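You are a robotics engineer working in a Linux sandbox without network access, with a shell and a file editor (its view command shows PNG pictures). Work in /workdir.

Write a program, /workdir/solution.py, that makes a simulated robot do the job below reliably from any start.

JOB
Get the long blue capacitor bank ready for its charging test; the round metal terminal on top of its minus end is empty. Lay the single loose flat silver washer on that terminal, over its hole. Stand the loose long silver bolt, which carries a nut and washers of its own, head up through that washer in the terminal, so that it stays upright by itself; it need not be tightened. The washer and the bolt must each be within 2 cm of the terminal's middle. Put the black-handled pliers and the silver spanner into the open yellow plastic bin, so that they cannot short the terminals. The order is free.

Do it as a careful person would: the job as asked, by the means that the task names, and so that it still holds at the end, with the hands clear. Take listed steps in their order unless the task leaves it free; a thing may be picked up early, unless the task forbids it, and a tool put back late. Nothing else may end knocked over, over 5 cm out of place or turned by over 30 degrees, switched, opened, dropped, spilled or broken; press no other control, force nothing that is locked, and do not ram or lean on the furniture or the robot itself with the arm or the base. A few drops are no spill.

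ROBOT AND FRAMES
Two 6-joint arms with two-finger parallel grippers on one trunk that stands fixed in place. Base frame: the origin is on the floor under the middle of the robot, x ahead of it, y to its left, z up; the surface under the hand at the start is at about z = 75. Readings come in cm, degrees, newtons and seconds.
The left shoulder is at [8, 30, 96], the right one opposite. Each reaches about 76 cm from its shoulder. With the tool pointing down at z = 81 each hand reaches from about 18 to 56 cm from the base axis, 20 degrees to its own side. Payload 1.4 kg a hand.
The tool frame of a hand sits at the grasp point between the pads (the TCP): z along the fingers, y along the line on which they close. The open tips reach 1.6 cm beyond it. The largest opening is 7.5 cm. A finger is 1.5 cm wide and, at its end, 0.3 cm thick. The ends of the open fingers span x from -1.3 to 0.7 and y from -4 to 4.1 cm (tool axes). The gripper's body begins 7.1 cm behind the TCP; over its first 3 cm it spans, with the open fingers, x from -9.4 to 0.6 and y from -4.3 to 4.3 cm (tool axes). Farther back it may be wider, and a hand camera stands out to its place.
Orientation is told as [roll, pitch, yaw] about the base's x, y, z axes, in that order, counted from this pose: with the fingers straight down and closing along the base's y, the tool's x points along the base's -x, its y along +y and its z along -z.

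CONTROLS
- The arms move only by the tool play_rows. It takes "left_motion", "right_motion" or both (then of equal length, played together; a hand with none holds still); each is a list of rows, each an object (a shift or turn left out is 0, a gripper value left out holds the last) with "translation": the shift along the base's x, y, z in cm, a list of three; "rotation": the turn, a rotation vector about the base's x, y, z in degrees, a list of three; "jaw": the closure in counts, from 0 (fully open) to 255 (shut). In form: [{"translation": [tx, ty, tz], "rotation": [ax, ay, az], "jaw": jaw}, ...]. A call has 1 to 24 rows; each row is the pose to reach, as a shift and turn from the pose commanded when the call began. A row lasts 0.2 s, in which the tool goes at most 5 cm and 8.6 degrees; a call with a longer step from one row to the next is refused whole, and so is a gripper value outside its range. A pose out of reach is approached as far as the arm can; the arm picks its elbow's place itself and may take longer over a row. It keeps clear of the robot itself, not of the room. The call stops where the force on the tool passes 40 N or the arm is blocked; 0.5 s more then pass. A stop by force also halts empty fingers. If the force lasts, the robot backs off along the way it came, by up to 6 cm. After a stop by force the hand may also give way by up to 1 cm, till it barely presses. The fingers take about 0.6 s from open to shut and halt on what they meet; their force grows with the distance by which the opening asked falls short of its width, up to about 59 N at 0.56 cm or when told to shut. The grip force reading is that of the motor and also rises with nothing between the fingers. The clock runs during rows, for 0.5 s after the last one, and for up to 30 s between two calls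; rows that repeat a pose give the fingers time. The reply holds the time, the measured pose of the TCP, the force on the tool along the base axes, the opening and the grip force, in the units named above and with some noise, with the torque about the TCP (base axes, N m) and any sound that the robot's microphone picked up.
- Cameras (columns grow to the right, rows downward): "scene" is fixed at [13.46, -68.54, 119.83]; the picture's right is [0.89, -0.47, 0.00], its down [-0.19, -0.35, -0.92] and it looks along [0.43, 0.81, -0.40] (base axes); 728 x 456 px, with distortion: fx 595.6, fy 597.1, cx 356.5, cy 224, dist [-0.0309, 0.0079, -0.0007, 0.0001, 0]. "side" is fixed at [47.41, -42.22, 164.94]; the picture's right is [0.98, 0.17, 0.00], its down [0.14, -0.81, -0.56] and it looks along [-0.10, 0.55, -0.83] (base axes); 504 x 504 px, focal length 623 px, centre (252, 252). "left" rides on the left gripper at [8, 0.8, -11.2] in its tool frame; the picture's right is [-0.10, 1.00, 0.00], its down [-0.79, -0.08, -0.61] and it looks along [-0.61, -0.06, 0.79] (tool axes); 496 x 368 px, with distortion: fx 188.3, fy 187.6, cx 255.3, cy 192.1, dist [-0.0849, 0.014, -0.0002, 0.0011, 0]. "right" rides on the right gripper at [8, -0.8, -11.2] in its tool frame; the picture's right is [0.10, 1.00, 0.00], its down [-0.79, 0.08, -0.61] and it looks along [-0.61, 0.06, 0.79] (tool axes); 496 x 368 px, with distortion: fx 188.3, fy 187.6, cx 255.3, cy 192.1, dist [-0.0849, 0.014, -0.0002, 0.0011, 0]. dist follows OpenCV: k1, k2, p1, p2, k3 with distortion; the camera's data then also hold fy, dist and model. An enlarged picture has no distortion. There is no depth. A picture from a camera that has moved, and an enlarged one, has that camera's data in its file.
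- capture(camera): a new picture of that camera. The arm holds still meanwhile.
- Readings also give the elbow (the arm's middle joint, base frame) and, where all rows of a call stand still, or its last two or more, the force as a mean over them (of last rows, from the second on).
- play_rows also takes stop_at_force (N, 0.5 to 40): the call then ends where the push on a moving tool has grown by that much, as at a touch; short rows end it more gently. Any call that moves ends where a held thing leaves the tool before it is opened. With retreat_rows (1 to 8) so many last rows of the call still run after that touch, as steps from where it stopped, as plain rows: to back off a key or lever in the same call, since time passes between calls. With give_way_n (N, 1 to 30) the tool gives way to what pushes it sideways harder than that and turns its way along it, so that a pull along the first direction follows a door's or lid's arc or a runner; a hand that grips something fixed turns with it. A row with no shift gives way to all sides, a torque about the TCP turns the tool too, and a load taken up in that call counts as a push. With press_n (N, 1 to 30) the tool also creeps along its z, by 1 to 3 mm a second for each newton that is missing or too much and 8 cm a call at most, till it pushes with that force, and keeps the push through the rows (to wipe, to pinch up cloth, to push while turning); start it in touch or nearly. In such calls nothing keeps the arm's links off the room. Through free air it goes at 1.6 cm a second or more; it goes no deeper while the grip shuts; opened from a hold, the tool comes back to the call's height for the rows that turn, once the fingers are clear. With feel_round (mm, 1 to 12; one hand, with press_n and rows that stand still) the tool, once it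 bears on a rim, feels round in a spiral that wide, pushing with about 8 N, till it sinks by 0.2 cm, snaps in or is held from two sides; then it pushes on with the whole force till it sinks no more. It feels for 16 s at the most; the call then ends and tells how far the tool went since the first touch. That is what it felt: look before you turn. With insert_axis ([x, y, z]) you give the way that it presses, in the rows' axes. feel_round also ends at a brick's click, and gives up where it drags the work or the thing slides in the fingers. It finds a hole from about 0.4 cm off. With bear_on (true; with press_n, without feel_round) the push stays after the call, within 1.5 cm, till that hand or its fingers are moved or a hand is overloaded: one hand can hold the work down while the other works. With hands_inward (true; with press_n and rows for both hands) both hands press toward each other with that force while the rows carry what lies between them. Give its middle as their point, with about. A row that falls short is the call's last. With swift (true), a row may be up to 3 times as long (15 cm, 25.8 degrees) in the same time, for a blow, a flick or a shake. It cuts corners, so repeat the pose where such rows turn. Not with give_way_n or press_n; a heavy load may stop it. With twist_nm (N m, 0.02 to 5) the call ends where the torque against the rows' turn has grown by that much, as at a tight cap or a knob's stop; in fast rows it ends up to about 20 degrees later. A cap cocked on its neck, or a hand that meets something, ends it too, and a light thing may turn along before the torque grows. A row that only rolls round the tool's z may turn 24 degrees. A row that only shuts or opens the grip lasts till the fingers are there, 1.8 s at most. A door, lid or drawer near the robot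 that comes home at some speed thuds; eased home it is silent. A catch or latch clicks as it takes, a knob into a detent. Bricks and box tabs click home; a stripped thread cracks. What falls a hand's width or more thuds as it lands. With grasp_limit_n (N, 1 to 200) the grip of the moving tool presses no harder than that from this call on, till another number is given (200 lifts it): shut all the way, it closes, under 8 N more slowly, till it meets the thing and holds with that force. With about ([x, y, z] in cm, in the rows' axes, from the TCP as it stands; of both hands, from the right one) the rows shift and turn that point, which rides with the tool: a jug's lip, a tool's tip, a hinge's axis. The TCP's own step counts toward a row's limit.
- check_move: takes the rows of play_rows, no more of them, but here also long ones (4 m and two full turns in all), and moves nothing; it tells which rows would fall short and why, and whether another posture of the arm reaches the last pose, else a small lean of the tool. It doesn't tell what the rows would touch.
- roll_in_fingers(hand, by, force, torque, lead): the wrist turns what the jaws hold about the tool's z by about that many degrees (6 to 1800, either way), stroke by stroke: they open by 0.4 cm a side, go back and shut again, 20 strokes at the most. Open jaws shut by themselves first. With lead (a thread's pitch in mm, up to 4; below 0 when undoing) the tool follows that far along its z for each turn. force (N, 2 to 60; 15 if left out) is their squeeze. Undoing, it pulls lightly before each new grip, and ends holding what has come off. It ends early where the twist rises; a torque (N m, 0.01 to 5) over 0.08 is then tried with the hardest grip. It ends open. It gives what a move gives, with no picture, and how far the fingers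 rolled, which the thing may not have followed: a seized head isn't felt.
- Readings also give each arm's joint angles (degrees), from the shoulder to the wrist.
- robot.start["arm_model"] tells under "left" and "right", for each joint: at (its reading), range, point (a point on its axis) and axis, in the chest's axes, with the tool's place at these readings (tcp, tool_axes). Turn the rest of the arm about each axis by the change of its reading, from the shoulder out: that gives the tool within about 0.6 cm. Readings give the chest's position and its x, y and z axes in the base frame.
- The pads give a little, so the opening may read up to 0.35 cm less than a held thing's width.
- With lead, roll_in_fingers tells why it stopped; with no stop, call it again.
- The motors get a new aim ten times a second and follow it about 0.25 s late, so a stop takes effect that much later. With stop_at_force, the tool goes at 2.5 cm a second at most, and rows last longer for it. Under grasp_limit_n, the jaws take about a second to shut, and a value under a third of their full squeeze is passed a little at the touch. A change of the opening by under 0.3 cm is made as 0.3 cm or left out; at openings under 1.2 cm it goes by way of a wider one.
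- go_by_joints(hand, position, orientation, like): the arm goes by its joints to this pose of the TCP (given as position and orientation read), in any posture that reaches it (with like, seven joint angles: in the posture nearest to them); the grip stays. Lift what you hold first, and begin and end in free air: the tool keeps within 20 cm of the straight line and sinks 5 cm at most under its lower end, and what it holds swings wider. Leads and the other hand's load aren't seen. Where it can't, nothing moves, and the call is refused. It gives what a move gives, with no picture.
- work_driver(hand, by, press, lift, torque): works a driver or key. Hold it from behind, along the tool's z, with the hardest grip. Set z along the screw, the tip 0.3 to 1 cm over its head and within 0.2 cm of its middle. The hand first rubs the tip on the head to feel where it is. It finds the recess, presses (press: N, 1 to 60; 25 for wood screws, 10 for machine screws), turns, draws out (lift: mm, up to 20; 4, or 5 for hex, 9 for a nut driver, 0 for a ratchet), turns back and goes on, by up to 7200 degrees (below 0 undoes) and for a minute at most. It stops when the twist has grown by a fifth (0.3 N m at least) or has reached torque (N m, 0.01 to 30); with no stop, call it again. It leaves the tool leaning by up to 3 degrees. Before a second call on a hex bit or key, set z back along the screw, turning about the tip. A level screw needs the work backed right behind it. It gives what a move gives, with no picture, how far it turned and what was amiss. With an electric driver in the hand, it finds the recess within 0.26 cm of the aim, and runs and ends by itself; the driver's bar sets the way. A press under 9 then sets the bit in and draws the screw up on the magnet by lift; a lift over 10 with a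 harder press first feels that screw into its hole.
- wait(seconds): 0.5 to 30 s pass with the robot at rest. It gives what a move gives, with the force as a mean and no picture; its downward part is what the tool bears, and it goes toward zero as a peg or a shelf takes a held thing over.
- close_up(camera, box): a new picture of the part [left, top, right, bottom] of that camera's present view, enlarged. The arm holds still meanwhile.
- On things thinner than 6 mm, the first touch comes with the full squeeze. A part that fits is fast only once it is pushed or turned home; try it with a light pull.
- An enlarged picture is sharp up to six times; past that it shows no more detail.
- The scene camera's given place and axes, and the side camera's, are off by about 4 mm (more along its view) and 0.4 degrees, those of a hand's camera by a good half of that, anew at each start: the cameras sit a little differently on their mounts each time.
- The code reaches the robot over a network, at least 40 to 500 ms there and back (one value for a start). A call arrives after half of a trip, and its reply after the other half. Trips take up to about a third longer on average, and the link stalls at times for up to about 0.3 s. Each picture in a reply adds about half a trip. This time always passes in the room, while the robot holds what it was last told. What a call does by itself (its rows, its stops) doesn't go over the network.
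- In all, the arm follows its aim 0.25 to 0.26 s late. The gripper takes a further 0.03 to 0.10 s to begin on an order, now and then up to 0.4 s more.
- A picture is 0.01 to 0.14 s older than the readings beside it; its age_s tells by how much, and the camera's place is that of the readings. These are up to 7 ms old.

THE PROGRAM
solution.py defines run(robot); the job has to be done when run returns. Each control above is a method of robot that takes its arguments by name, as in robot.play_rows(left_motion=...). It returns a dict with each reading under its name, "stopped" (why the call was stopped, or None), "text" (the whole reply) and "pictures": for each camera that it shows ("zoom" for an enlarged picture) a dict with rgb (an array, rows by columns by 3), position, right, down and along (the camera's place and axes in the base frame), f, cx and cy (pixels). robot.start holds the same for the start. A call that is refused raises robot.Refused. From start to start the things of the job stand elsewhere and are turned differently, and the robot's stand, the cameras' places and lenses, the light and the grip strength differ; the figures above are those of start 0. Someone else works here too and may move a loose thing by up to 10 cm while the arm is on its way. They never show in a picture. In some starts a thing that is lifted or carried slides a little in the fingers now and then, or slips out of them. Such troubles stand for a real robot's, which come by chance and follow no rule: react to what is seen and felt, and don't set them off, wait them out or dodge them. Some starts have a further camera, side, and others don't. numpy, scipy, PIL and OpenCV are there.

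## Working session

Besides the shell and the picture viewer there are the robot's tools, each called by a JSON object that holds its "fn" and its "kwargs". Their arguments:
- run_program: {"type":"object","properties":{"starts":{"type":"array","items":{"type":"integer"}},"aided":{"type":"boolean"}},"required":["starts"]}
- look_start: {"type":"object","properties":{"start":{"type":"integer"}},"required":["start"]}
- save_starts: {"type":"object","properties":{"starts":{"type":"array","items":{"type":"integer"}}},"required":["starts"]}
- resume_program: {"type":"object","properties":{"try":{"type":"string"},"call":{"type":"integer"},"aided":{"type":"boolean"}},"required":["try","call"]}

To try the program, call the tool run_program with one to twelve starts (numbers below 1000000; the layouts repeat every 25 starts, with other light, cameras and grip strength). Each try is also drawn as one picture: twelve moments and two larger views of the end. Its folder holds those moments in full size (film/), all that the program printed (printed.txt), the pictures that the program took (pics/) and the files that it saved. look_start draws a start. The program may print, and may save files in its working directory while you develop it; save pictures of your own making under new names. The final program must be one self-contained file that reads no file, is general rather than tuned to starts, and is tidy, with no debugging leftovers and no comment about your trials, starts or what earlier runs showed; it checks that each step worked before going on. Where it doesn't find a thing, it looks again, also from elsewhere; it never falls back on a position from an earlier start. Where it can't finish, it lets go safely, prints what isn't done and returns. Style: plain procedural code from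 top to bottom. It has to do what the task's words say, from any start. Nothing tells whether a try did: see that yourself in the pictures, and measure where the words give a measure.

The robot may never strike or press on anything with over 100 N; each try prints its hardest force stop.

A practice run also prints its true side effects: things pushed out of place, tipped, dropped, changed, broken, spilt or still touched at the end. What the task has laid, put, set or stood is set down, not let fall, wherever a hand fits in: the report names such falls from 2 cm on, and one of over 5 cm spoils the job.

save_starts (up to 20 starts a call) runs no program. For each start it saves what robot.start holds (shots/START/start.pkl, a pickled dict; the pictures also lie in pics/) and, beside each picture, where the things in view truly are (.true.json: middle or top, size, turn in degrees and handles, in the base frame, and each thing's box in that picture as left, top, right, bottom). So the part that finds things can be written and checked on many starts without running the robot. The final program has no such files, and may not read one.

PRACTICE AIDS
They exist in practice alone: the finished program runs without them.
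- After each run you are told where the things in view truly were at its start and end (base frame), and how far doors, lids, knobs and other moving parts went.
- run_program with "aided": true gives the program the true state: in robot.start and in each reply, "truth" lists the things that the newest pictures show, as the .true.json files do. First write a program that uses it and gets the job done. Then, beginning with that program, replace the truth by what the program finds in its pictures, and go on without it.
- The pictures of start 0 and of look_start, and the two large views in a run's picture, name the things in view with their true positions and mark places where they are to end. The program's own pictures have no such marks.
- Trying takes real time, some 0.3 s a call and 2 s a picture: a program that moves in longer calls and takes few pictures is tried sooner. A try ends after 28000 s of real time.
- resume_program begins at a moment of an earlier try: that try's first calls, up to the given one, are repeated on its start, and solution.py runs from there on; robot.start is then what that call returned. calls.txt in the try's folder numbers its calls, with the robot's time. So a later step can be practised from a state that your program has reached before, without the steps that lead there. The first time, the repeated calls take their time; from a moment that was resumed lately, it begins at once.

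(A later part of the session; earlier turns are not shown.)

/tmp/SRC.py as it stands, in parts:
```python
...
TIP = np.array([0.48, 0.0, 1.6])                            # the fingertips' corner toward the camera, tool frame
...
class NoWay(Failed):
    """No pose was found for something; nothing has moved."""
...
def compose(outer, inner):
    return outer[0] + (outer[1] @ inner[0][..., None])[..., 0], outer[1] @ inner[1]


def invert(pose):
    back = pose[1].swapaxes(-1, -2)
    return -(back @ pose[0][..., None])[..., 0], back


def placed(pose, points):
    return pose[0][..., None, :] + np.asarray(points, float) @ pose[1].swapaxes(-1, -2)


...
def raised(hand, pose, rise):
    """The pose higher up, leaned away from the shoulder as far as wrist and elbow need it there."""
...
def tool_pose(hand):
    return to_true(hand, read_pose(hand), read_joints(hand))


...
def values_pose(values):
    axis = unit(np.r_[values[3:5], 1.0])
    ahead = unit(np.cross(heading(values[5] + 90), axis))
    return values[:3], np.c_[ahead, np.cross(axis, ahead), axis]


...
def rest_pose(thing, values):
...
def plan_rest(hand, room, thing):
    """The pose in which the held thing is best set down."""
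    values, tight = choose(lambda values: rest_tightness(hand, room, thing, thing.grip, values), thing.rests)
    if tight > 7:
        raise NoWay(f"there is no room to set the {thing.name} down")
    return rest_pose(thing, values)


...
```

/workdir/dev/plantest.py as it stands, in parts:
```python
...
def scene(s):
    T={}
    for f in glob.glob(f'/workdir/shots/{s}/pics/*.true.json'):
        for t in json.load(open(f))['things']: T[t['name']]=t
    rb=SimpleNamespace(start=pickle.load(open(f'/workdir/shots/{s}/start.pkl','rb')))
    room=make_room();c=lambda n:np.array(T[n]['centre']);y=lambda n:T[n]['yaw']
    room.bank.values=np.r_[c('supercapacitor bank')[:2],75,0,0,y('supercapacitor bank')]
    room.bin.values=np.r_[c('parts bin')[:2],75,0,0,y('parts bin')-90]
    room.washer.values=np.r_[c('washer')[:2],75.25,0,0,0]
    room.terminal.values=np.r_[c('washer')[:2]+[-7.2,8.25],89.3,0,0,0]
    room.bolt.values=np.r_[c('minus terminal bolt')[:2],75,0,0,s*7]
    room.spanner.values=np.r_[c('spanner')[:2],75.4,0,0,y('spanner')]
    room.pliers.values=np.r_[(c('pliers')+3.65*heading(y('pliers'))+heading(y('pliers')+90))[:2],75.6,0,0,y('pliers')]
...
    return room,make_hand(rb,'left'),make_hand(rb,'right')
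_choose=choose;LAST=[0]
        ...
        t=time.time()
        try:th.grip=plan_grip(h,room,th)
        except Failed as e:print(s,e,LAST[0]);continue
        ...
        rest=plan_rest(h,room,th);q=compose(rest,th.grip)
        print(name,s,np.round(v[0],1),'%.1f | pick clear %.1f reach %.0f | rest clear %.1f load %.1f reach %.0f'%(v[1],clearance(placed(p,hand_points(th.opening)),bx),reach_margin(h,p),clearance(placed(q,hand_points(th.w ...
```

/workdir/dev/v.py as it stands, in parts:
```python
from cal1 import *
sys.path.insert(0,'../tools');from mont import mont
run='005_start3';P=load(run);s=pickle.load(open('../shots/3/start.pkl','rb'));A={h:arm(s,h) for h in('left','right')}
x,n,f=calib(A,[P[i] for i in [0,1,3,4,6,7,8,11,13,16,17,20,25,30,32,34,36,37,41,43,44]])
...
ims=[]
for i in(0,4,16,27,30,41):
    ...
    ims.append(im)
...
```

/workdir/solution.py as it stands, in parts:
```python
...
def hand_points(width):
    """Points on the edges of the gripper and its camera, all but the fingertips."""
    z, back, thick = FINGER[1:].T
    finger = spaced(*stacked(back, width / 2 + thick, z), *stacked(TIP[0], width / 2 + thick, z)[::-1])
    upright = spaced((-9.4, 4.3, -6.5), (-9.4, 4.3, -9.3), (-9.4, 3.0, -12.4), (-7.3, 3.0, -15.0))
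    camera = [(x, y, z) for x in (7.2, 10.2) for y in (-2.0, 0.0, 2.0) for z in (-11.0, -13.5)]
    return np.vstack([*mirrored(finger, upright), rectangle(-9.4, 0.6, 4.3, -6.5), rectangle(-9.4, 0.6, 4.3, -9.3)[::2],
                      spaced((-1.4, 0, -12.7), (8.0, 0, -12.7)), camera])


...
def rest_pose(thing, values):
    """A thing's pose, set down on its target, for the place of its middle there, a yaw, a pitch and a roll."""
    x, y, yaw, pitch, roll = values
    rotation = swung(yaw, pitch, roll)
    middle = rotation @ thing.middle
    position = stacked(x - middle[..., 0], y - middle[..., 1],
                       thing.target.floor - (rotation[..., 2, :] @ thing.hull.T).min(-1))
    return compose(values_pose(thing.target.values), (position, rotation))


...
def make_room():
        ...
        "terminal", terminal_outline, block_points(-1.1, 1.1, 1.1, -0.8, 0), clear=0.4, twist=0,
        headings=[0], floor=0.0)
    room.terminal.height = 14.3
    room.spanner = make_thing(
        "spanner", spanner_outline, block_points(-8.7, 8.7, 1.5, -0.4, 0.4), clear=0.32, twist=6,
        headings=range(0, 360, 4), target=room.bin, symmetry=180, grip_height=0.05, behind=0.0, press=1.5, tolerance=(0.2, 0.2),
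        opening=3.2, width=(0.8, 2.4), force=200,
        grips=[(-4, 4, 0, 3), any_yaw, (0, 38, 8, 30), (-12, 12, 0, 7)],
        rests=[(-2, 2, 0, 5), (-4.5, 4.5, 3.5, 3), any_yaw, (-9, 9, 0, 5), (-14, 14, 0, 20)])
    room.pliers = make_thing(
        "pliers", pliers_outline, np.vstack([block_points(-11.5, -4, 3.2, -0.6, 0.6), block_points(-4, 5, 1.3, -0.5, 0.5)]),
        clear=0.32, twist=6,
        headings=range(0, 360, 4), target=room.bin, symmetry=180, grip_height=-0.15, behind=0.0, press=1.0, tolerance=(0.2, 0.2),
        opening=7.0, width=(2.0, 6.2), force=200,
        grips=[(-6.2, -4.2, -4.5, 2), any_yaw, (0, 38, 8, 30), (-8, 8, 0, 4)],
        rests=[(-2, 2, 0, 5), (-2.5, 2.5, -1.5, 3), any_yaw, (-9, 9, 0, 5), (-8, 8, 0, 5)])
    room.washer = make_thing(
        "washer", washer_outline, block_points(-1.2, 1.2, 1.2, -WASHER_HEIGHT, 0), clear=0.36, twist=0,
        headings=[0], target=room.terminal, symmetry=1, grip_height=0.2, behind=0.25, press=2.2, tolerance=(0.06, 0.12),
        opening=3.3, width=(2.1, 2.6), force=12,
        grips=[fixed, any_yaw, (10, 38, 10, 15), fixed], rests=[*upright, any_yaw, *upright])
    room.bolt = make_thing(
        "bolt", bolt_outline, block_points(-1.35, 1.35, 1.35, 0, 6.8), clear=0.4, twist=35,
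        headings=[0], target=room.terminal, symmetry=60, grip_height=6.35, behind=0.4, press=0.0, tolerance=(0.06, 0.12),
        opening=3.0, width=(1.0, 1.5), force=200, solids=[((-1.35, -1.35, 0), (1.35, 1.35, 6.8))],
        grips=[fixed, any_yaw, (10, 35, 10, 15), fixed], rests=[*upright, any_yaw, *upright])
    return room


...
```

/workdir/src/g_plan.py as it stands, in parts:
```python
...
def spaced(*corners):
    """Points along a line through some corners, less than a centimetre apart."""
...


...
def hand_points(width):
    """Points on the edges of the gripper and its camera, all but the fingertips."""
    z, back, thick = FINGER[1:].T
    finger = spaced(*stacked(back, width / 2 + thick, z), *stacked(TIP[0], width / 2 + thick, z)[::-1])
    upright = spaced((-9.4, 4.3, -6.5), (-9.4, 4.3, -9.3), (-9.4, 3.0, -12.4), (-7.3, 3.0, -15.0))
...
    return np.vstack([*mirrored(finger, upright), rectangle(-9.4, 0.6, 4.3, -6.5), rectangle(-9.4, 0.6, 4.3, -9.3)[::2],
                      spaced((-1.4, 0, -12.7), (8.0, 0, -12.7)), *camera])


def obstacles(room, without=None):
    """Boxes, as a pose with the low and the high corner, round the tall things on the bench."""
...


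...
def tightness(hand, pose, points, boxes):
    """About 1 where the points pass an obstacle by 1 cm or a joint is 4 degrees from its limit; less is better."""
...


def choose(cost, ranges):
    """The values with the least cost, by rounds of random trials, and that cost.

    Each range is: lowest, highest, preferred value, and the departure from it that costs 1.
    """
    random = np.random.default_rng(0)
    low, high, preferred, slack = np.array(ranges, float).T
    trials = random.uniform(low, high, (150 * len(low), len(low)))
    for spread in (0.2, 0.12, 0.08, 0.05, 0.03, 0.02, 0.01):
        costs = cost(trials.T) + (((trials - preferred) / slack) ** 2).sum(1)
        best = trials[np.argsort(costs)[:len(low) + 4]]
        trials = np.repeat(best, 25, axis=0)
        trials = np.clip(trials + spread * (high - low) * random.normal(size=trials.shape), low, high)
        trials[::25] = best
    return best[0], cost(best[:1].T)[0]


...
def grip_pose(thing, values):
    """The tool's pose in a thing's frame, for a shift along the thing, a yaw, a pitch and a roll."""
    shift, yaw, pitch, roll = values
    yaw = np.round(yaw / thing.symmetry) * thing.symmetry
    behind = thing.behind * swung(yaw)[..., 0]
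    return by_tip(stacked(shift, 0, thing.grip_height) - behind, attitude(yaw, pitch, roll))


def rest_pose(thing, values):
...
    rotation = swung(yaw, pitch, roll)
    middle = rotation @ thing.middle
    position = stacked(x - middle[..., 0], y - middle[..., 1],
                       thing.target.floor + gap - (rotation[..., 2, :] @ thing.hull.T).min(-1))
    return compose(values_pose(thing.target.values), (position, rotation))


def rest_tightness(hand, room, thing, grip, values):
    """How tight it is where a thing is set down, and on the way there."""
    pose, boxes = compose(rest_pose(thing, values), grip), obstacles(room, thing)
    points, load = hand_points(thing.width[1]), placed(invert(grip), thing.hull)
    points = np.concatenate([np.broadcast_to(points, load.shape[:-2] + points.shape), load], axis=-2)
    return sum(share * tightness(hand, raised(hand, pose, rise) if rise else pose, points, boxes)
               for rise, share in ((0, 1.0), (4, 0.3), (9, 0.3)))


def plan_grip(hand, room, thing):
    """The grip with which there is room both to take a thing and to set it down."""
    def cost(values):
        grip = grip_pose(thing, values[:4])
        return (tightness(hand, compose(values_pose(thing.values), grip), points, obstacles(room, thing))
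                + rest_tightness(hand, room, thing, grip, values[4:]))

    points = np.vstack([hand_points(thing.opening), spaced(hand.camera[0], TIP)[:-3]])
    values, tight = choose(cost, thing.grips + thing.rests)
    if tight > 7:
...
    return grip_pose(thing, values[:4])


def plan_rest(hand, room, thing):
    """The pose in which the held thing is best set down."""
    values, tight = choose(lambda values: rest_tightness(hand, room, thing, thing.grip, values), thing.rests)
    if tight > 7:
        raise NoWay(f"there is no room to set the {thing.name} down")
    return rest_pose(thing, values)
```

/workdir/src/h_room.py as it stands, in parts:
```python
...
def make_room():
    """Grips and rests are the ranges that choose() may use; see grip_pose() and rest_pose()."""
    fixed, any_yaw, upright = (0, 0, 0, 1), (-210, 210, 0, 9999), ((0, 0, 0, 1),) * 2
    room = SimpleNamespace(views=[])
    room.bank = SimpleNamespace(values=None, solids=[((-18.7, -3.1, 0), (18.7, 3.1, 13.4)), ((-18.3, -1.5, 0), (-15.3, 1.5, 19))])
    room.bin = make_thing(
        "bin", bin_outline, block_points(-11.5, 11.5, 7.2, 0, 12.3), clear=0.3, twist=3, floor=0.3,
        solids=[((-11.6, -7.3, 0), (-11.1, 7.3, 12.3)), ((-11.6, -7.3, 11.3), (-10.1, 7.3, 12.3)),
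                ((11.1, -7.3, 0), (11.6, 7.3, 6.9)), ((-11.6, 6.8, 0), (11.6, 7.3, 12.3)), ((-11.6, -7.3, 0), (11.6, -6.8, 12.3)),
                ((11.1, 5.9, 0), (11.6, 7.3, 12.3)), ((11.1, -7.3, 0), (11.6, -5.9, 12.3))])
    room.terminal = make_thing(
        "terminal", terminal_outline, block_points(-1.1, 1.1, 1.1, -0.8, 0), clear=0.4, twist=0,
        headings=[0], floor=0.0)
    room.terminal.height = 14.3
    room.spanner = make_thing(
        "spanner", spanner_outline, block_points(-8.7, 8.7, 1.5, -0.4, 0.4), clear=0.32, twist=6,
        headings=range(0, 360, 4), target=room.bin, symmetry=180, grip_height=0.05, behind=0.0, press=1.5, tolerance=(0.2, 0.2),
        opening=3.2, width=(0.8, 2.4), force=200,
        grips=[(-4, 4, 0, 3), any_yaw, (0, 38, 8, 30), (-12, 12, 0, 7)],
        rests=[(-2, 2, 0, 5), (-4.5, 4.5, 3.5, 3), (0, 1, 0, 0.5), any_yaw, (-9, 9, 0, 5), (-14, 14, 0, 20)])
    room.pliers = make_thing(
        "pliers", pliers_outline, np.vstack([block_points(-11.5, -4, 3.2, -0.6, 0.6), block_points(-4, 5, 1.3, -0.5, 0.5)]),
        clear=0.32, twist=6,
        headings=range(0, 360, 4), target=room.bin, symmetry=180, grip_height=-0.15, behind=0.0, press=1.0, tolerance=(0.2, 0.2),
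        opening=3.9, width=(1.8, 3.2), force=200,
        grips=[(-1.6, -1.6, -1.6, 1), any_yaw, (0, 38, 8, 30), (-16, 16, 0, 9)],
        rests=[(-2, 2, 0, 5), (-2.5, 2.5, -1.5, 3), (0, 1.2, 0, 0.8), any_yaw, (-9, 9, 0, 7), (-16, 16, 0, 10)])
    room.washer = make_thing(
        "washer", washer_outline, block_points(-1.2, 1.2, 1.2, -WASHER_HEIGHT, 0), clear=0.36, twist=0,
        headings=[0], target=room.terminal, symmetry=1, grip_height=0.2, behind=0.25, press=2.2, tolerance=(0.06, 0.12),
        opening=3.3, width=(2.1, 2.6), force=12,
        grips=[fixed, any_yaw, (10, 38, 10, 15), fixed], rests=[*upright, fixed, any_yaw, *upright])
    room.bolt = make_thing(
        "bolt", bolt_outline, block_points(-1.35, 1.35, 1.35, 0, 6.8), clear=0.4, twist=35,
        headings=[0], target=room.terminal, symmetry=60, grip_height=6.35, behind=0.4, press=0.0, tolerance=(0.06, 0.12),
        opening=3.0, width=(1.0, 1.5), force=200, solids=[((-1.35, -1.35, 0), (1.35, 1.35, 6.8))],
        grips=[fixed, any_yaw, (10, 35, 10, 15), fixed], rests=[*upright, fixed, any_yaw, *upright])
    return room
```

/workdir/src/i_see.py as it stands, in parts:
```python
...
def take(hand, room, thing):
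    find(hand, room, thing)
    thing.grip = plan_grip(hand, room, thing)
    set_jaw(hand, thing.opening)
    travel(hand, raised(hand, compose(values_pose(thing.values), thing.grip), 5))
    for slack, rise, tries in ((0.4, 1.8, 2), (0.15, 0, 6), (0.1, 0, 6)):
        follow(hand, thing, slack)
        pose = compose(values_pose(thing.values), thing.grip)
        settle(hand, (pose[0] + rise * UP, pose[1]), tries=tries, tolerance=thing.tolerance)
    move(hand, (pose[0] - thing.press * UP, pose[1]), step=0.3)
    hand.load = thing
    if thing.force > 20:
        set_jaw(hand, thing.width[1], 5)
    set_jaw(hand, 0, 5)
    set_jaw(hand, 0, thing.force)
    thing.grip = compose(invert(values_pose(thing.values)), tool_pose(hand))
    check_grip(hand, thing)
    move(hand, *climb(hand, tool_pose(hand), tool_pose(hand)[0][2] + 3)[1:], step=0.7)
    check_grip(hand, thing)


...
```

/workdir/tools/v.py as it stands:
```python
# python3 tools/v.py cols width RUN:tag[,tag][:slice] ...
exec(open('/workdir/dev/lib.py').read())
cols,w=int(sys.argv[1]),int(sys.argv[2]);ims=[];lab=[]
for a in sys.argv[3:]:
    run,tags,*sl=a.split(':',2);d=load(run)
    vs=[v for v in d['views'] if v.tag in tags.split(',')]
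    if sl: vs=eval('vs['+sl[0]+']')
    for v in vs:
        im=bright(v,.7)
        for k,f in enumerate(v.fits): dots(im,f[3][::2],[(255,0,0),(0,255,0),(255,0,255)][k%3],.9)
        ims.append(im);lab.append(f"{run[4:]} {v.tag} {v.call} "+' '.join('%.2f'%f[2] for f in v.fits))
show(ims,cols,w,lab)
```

```bash
cd /workdir; python3 - <<'EOF'
s=open('src/g_plan.py').read()
s=s.replace('''    camera = [(x, y, z) for x in (7.2, 10.2) for y in (-2.0, 0.0, 2.0) for z in (-11.0, -13.5)]
''','''    camera = [spaced((7.2, y, -12.5), (8.7, y, -11.0), (10.2, y, -12.5)) for y in (-1.9, 0.0, 1.9)]
''').replace("(8.0, 0, -12.7)), camera])","(8.0, 0, -12.7)), *camera])")
s=s.replace('''    """A thing's pose, set down on its target, for the place of its middle there, a yaw, a pitch and a roll."""
    x, y, yaw, pitch, roll = values''','''    """A thing's pose on its target, for the place of its middle, the gap under it, a yaw, a pitch and a roll."""
    x, y, gap, yaw, pitch, roll = values''')
s=s.replace("thing.target.floor - (rotation","thing.target.floor + gap - (rotation")
open('src/g_plan.py','w').write(s)
s=open('src/h_room.py').read()
s=s.replace("(-4.5, 4.5, 3.5, 3), any_yaw","(-4.5, 4.5, 3.5, 3), (0, 1, 0, 0.5), any_yaw")
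s=s.replace("rests=[*upright, any_yaw, *upright]","rests=[*upright, fixed, any_yaw, *upright]")
s=s.replace("opening=7.0, width=(2.0, 6.2)","opening=3.9, width=(1.8, 3.2)")
s=s.replace("grips=[(-6.2, -4.2, -4.5, 2), any_yaw, (0, 38, 8, 30), (-8, 8, 0, 4)]","grips=[(-1.6, -1.6, -1.6, 1), any_yaw, (0, 38, 8, 30), (-16, 16, 0, 9)]")
s=s.replace("(-2.5, 2.5, -1.5, 3), any_yaw, (-9, 9, 0, 5), (-8, 8, 0, 5)]","(-2.5, 2.5, -1.5, 3), (0, 1.2, 0, 0.8), any_yaw, (-9, 9, 0, 7), (-16, 16, 0, 10)]")
open('src/h_room.py','w').write(s)
s=open('dev/plantest.py').read()
s=s.replace("    return room,make_hand","    for k,t in vars(room).items():\n        if k!='views':t.values=np.r_[t.values,0]\n    return room,make_hand")
open('dev/plantest.py','w').write(s)
EOF
python3 dev/plantest.py pliers "[0,6,8,17,1,2,3,7,9,23]" | sed 's/  */ /g'
```

```text
Traceback (most recent call last):
  File "/workdir/dev/plantest.py", line 31, in <module>
    rest=plan_rest(h,room,th);q=compose(rest,th.grip)
  File "SRC", line 870, in plan_rest
NoWay: there is no room to set the pliers down
```

```bash
cd /workdir; python3 - <<'EOF'
s=open('dev/plantest.py').read()
s=s.replace("        rest=plan_rest(h,room,th);q=","        rest=rest_pose(th,v[0][4:]);q=").replace(",np.round(LAST[0][0],1),'%.1fs'%t)",",'%.1fs'%t)")
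open('dev/plantest.py','w').write(s)
EOF
python3 dev/plantest.py pliers "[0,6,8,17,1,2,3,7,9,23]" | sed 's/  */ /g'
```

```text
pliers 0 [ -1.6 -21.4 37.9 -5.9 -2. 0.7 1.1 -0.2 -9. 5.5] 4.0 | pick clear 1.5 reach 68 | rest clear 0.8 load 0.8 reach 51 1.6s
pliers 6 [ -1.6 -4.1 9.6 -16. -0.3 -0.5 0.2 -4.5 -1.8 7.6] 3.2 | pick clear 0.7 reach 64 | rest clear 1.3 load 2.3 reach 22 1.6s
pliers 8 [-1.6 27.3 16.2 4.8 1. -0.6 0.2 5.4 -4. -1.9] 1.9 | pick clear 4.5 reach 46 | rest clear 0.9 load 1.8 reach 7 1.6s
pliers 17 [ -1.6 -20.2 36.8 2.1 -2. -1. 0.9 -4.6 -9. -1.3] 6.2 | pick clear 0.9 reach 65 | rest clear 0.6 load 0.6 reach 55 1.6s
pliers 1 [ -1.6 32.9 37.8 0.9 1.1 -0.6 0.5 -175.1 -2.8 1.9] 1.3 | pick clear 1.1 reach 64 | rest clear 1.6 load 1.5 reach 58 1.6s
pliers 2 [ -1.6 10.3 38. 1.7 1.3 -0.8 0.6 -180.4 -3.4 0.5] 1.3 | pick clear 1.1 reach 62 | rest clear 1.9 load 1.5 reach 69 1.6s
pliers 3 [ -1.6 2.5 38. -5.5 0.5 0.6 0.7 187.9 -6.4 0.5] 0.7 | pick clear 1.4 reach 55 | rest clear 1.8 load 1.9 reach 44 1.6s
pliers 7 [ -1.6 54.9 38. -0.3 0.9 -1.9 0.3 -173.9 4.1 5.4] 1.3 | pick clear 1.2 reach 64 | rest clear 1.4 load 1.6 reach 72 1.6s
pliers 9 [ -1.6 -13.2 18.6 1.1 0.7 -0.5 0.2 180.9 1.7 1.6] 0.2 | pick clear 2.1 reach 60 | rest clear 2.3 load 2.1 reach 62 1.6s
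pliers 23 [ -1.6 -62.5 37.8 -2.7 1. 0.4 0.5 -175.7 -4. -1.5] 1.0 | pick clear 1.2 reach 66 | rest clear 1.7 load 1.6 reach 59 1.6s
```

```bash
cd /workdir; python3 - <<'EOF'
s=open('src/g_plan.py').read()
s=s.replace('''    """The tool's pose in a thing's frame, for a shift along the thing, a yaw, a pitch and a roll."""
    shift, yaw, pitch, roll = values
    yaw = np.round(yaw / thing.symmetry) * thing.symmetry
''','''    """The tool's pose in a thing's frame, for a shift along the thing, a yaw, a pitch, a roll and a skew."""
    shift, yaw, pitch, roll, skew = values
    yaw = np.round(yaw / thing.symmetry) * thing.symmetry + skew
''')
i=s.index('def rest_tightness');j=s.index('def plan_rest')
s=s[:i]+'''def rest_tightness(hand, room, thing, grip, values):
    """How tight it is where a thing is set down and on the way there, and how far it has left to sink."""
    rest, boxes = rest_pose(thing, values), obstacles(room, thing)
    pose = compose(rest, grip)
    points, load = hand_points(thing.opening), placed(invert(grip), thing.hull)
    points = np.concatenate([np.broadcast_to(points, load.shape[:-2] + points.shape), load], axis=-2)
    sink = placed(rest, [thing.middle])[..., 0, 2] - thing.middle[2] + thing.hull[:, 2].min() - thing.target.values[2]
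    return ((sink - thing.target.floor) / 1.2) ** 4 + sum(
        share * tightness(hand, raised(hand, pose, rise) if rise else pose, points, boxes)
        for rise, share in ((0, 1.0), (4, 0.3), (9, 0.3)))


def plan_grip(hand, room, thing):
    """The grip with which there is room both to take a thing and to set it down.

    Also gives its skew: the fingers turn the thing by that much as they shut.
    """
    def cost(values):
        pose = compose(values_pose(thing.values), grip_pose(thing, values[:5]))
        return (tightness(hand, pose, points, obstacles(room, thing))
                + rest_tightness(hand, room, thing, grip_pose(thing, (*values[:4], 0)), values[5:]))

    points = np.vstack([hand_points(thing.opening), spaced(hand.camera[0], TIP)[:-3]])
    values, tight = choose(cost, thing.grips + thing.rests)
    if tight > 7:
        raise NoWay(f"there is no room to take the {thing.name}")
    return grip_pose(thing, values[:5]), values[4]


'''+s[j:]
s=s.replace('''    trials = random.uniform(low, high, (150 * len(low), len(low)))
    for spread in (0.2, 0.12, 0.08, 0.05, 0.03, 0.02, 0.01):
        costs = cost(trials.T) + (((trials - preferred) / slack) ** 2).sum(1)
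        best = trials[np.argsort(costs)[:len(low) + 4]]
        trials = np.repeat(best, 25, axis=0)
        trials = np.clip(trials + spread * (high - low) * random.normal(size=trials.shape), low, high)
        trials[::25] = best
    return best[0], cost(best[:1].T)[0]
''','''    count = 4 * np.count_nonzero(high > low)
    trials = random.uniform(low, high, (count, 60, len(low)))
    for spread in np.geomspace(0.25, 0.01, count // 2 + 4):
        costs = cost(np.vstack(trials).T).reshape(count, -1) + (((trials - preferred) / slack) ** 2).sum(2)
        best = trials[np.arange(count), costs.argmin(1)]
        steps = random.normal(size=(count, 16, len(low))) * (random.random((count, 16, len(low))) < 0.5)
        trials = np.clip(best[:, None] + spread * (high - low) * steps, low, high)
        trials[:, 0] = best
    values = best[costs.min(1).argmin()]
    return values, cost(values[:, None])[0]
''')
s=s.replace('''    """The values with the least cost, by rounds of random trials, and that cost.''','''    """The values with the least cost, by several random searches side by side, and that cost.''')
open('src/g_plan.py','w').write(s)
s=open('src/h_room.py').read()
s=s.replace("(-12, 12, 0, 7)],","(-8, 8, 0, 6), (-10, 10, 0, 10)],").replace("(-16, 16, 0, 9)]","(-8, 8, 0, 8), (-14, 14, 0, 14)]").replace("(-16, 16, 0, 10)]","(-8, 8, 0, 8)]")
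s=s.replace("15), fixed], rests","15), fixed, fixed], rests").replace("opening=3.9","opening=4.0").replace("(0, 1.2, 0, 0.8)","(0, 1.6, 0, 1.5)").replace("(-9, 9, 0, 7)","(-12, 12, 0, 9)")
open('src/h_room.py','w').write(s)
s=open('src/i_see.py').read()
s=s.replace("thing.grip = plan_grip(hand, room, thing)","thing.grip, skew = plan_grip(hand, room, thing)").replace("    thing.grip = compose(invert(values_pose(thing.values)), tool_pose(hand))\n","    thing.values[5] += skew\n    thing.grip = compose(invert(values_pose(thing.values)), tool_pose(hand))\n")
open('src/i_see.py','w').write(s)
s=open('dev/plantest.py').read()
s=s.replace("th.grip=plan_grip(h,room,th)","th.grip,_=plan_grip(h,room,th)").replace("v[0][4:]);q=compose(rest,th.grip)","v[0][5:]);q=compose(rest,grip_pose(th,(*v[0][:4],0)))").replace("hand_points(th.width[1])","hand_points(th.opening)").replace("'%.1fs'%t","'sink %.1f'%(placed(rest,[th.middle])[0,2]-75.3-th.height),'%.1fs'%t")
open('dev/plantest.py','w').write(s)
EOF
python3 dev/plantest.py pliers "[0,6,8,17,1]" | sed 's/  */ /g' & python3 dev/plantest.py pliers "[2,3,7,9,23]" | sed 's/  */ /g' > /tmp/p.txt; wait; cat /tmp/p.txt
```

```text
pliers 0 [-1.6 37. 23.1 -6.8 11.7 2. -0.9 0. 3. -2. 3.4] 4.3 | pick clear 1.1 reach 46 | rest clear 0.6 load 0.8 reach 15 sink 0.3 7.7s
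pliers 6 [-1.6 7.6 5.4 -7.3 14. -0.5 -1. 0.5 0.4 -0.5 0.4] 1.1 | pick clear 1.2 reach 53 | rest clear 1.5 load 2.4 reach 19 sink 0.6 7.7s
pliers 8 [-1.6 23. 8.1 -0.2 0.6 0.1 -0.4 0.3 4.8 2.7 3.5] 1.5 | pick clear 3.2 reach 39 | rest clear 1.1 load 2.5 reach 8 sink 0.9 7.4s
pliers 17 [-1.6 73.5 23.1 -7. 12.1 2. -1.4 0. 1.5 -2. 0.8] 4.4 | pick clear 1.2 reach 62 | rest clear 0.6 load 0.8 reach 16 sink 0.2 7.8s
pliers 1 [ -1.6 -50.8 38. 0.3 -5.1 1. -0.7 0. -178.9 0.6 2. ] 0.5 | pick clear 1.7 reach 61 | rest clear 1.8 load 1.8 reach 55 sink 0.2 8.1s
pliers 2 [ -1.6 -48. 38. 0.2 -5.6 1. -0.6 0.1 -179. 0.2 1.2] 0.5 | pick clear 1.7 reach 62 | rest clear 1.8 load 1.8 reach 66 sink 0.2 7.6s
pliers 3 [ -1.6 5.5 38. -0. -5.1 1. -0.6 0. -179.2 0.6 1.5] 0.5 | pick clear 1.7 reach 52 | rest clear 1.8 load 1.8 reach 58 sink 0.2 7.5s
pliers 7 [ -1.6 -48. 38. 0.2 -5.6 1. -0.6 0.1 -179. 0.2 1.2] 0.5 | pick clear 1.7 reach 62 | rest clear 1.8 load 1.8 reach 72 sink 0.2 7.7s
pliers 9 [ -1.6 -41. 18.6 0.9 -1. 0.4 -0.4 0. 180.6 0.1 1.1] 0.2 | pick clear 2.2 reach 60 | rest clear 2.0 load 2.4 reach 59 sink 0.1 9.1s
pliers 23 [ -1.6 -53.8 38. -0. -5.2 0.9 -0.4 0. -179.9 1.2 0.9] 0.5 | pick clear 1.7 reach 65 | rest clear 1.9 load 1.9 reach 68 sink 0.2 8.1s
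```

```bash
cd /workdir; python3 - <<'EOF'
s=open('src/h_room.py').read()
s=s.replace("solids=[((-11.6, -7.3, 0), (-11.1, 7.3, 12.3)), ((-11.6, -7.3, 11.3), (-10.1, 7.3, 12.3)),","solids=[((-11.6, -7.3, 0), (-10.1, 7.3, 12.3)),")
open('src/h_room.py','w').write(s)
EOF
python3 dev/plantest.py pliers "[0,6]" | sed 's/  */ /g' & python3 dev/plantest.py pliers "[8,17]" | sed 's/  */ /g' > /tmp/p.txt; wait; cat /tmp/p.txt; python3 tools/v.py 2 900 023_start0:bin:0:1 023_start0:spanner:7:8  023_start3:bin:0:2
```

```text
0 there is no room to take the pliers (array([-1.6 , 1.41, 37.95, -0.41, -5.55, -0.51, -1.29, 0.18, 0.05, -1.98, -0.77]), np.float64(13.000919273746526))
pliers 6 [ -1.6 -43.4 6.1 -7.5 14. -0.1 -0.7 0.3 -2.7 0.2 -0.2] 1.1 | pick clear 1.3 reach 54 | rest clear 1.5 load 1.6 reach 18 sink 0.3 7.0s
pliers 8 [-1.6 38.1 7.3 1.8 0.1 0.1 -0.3 0.1 7. 3. 3.7] 1.4 | pick clear 3.0 reach 35 | rest clear 1.1 load 1.5 reach 8 sink 0.8 7.1s
pliers 17 [ -1.6 -45.8 12. -3.3 14. -0.3 -0.6 1. 4.4 0.1 4.9] 5.7 | pick clear 0.8 reach 42 | rest clear 0.8 load 1.3 reach 6 sink 1.3 6.9s
```

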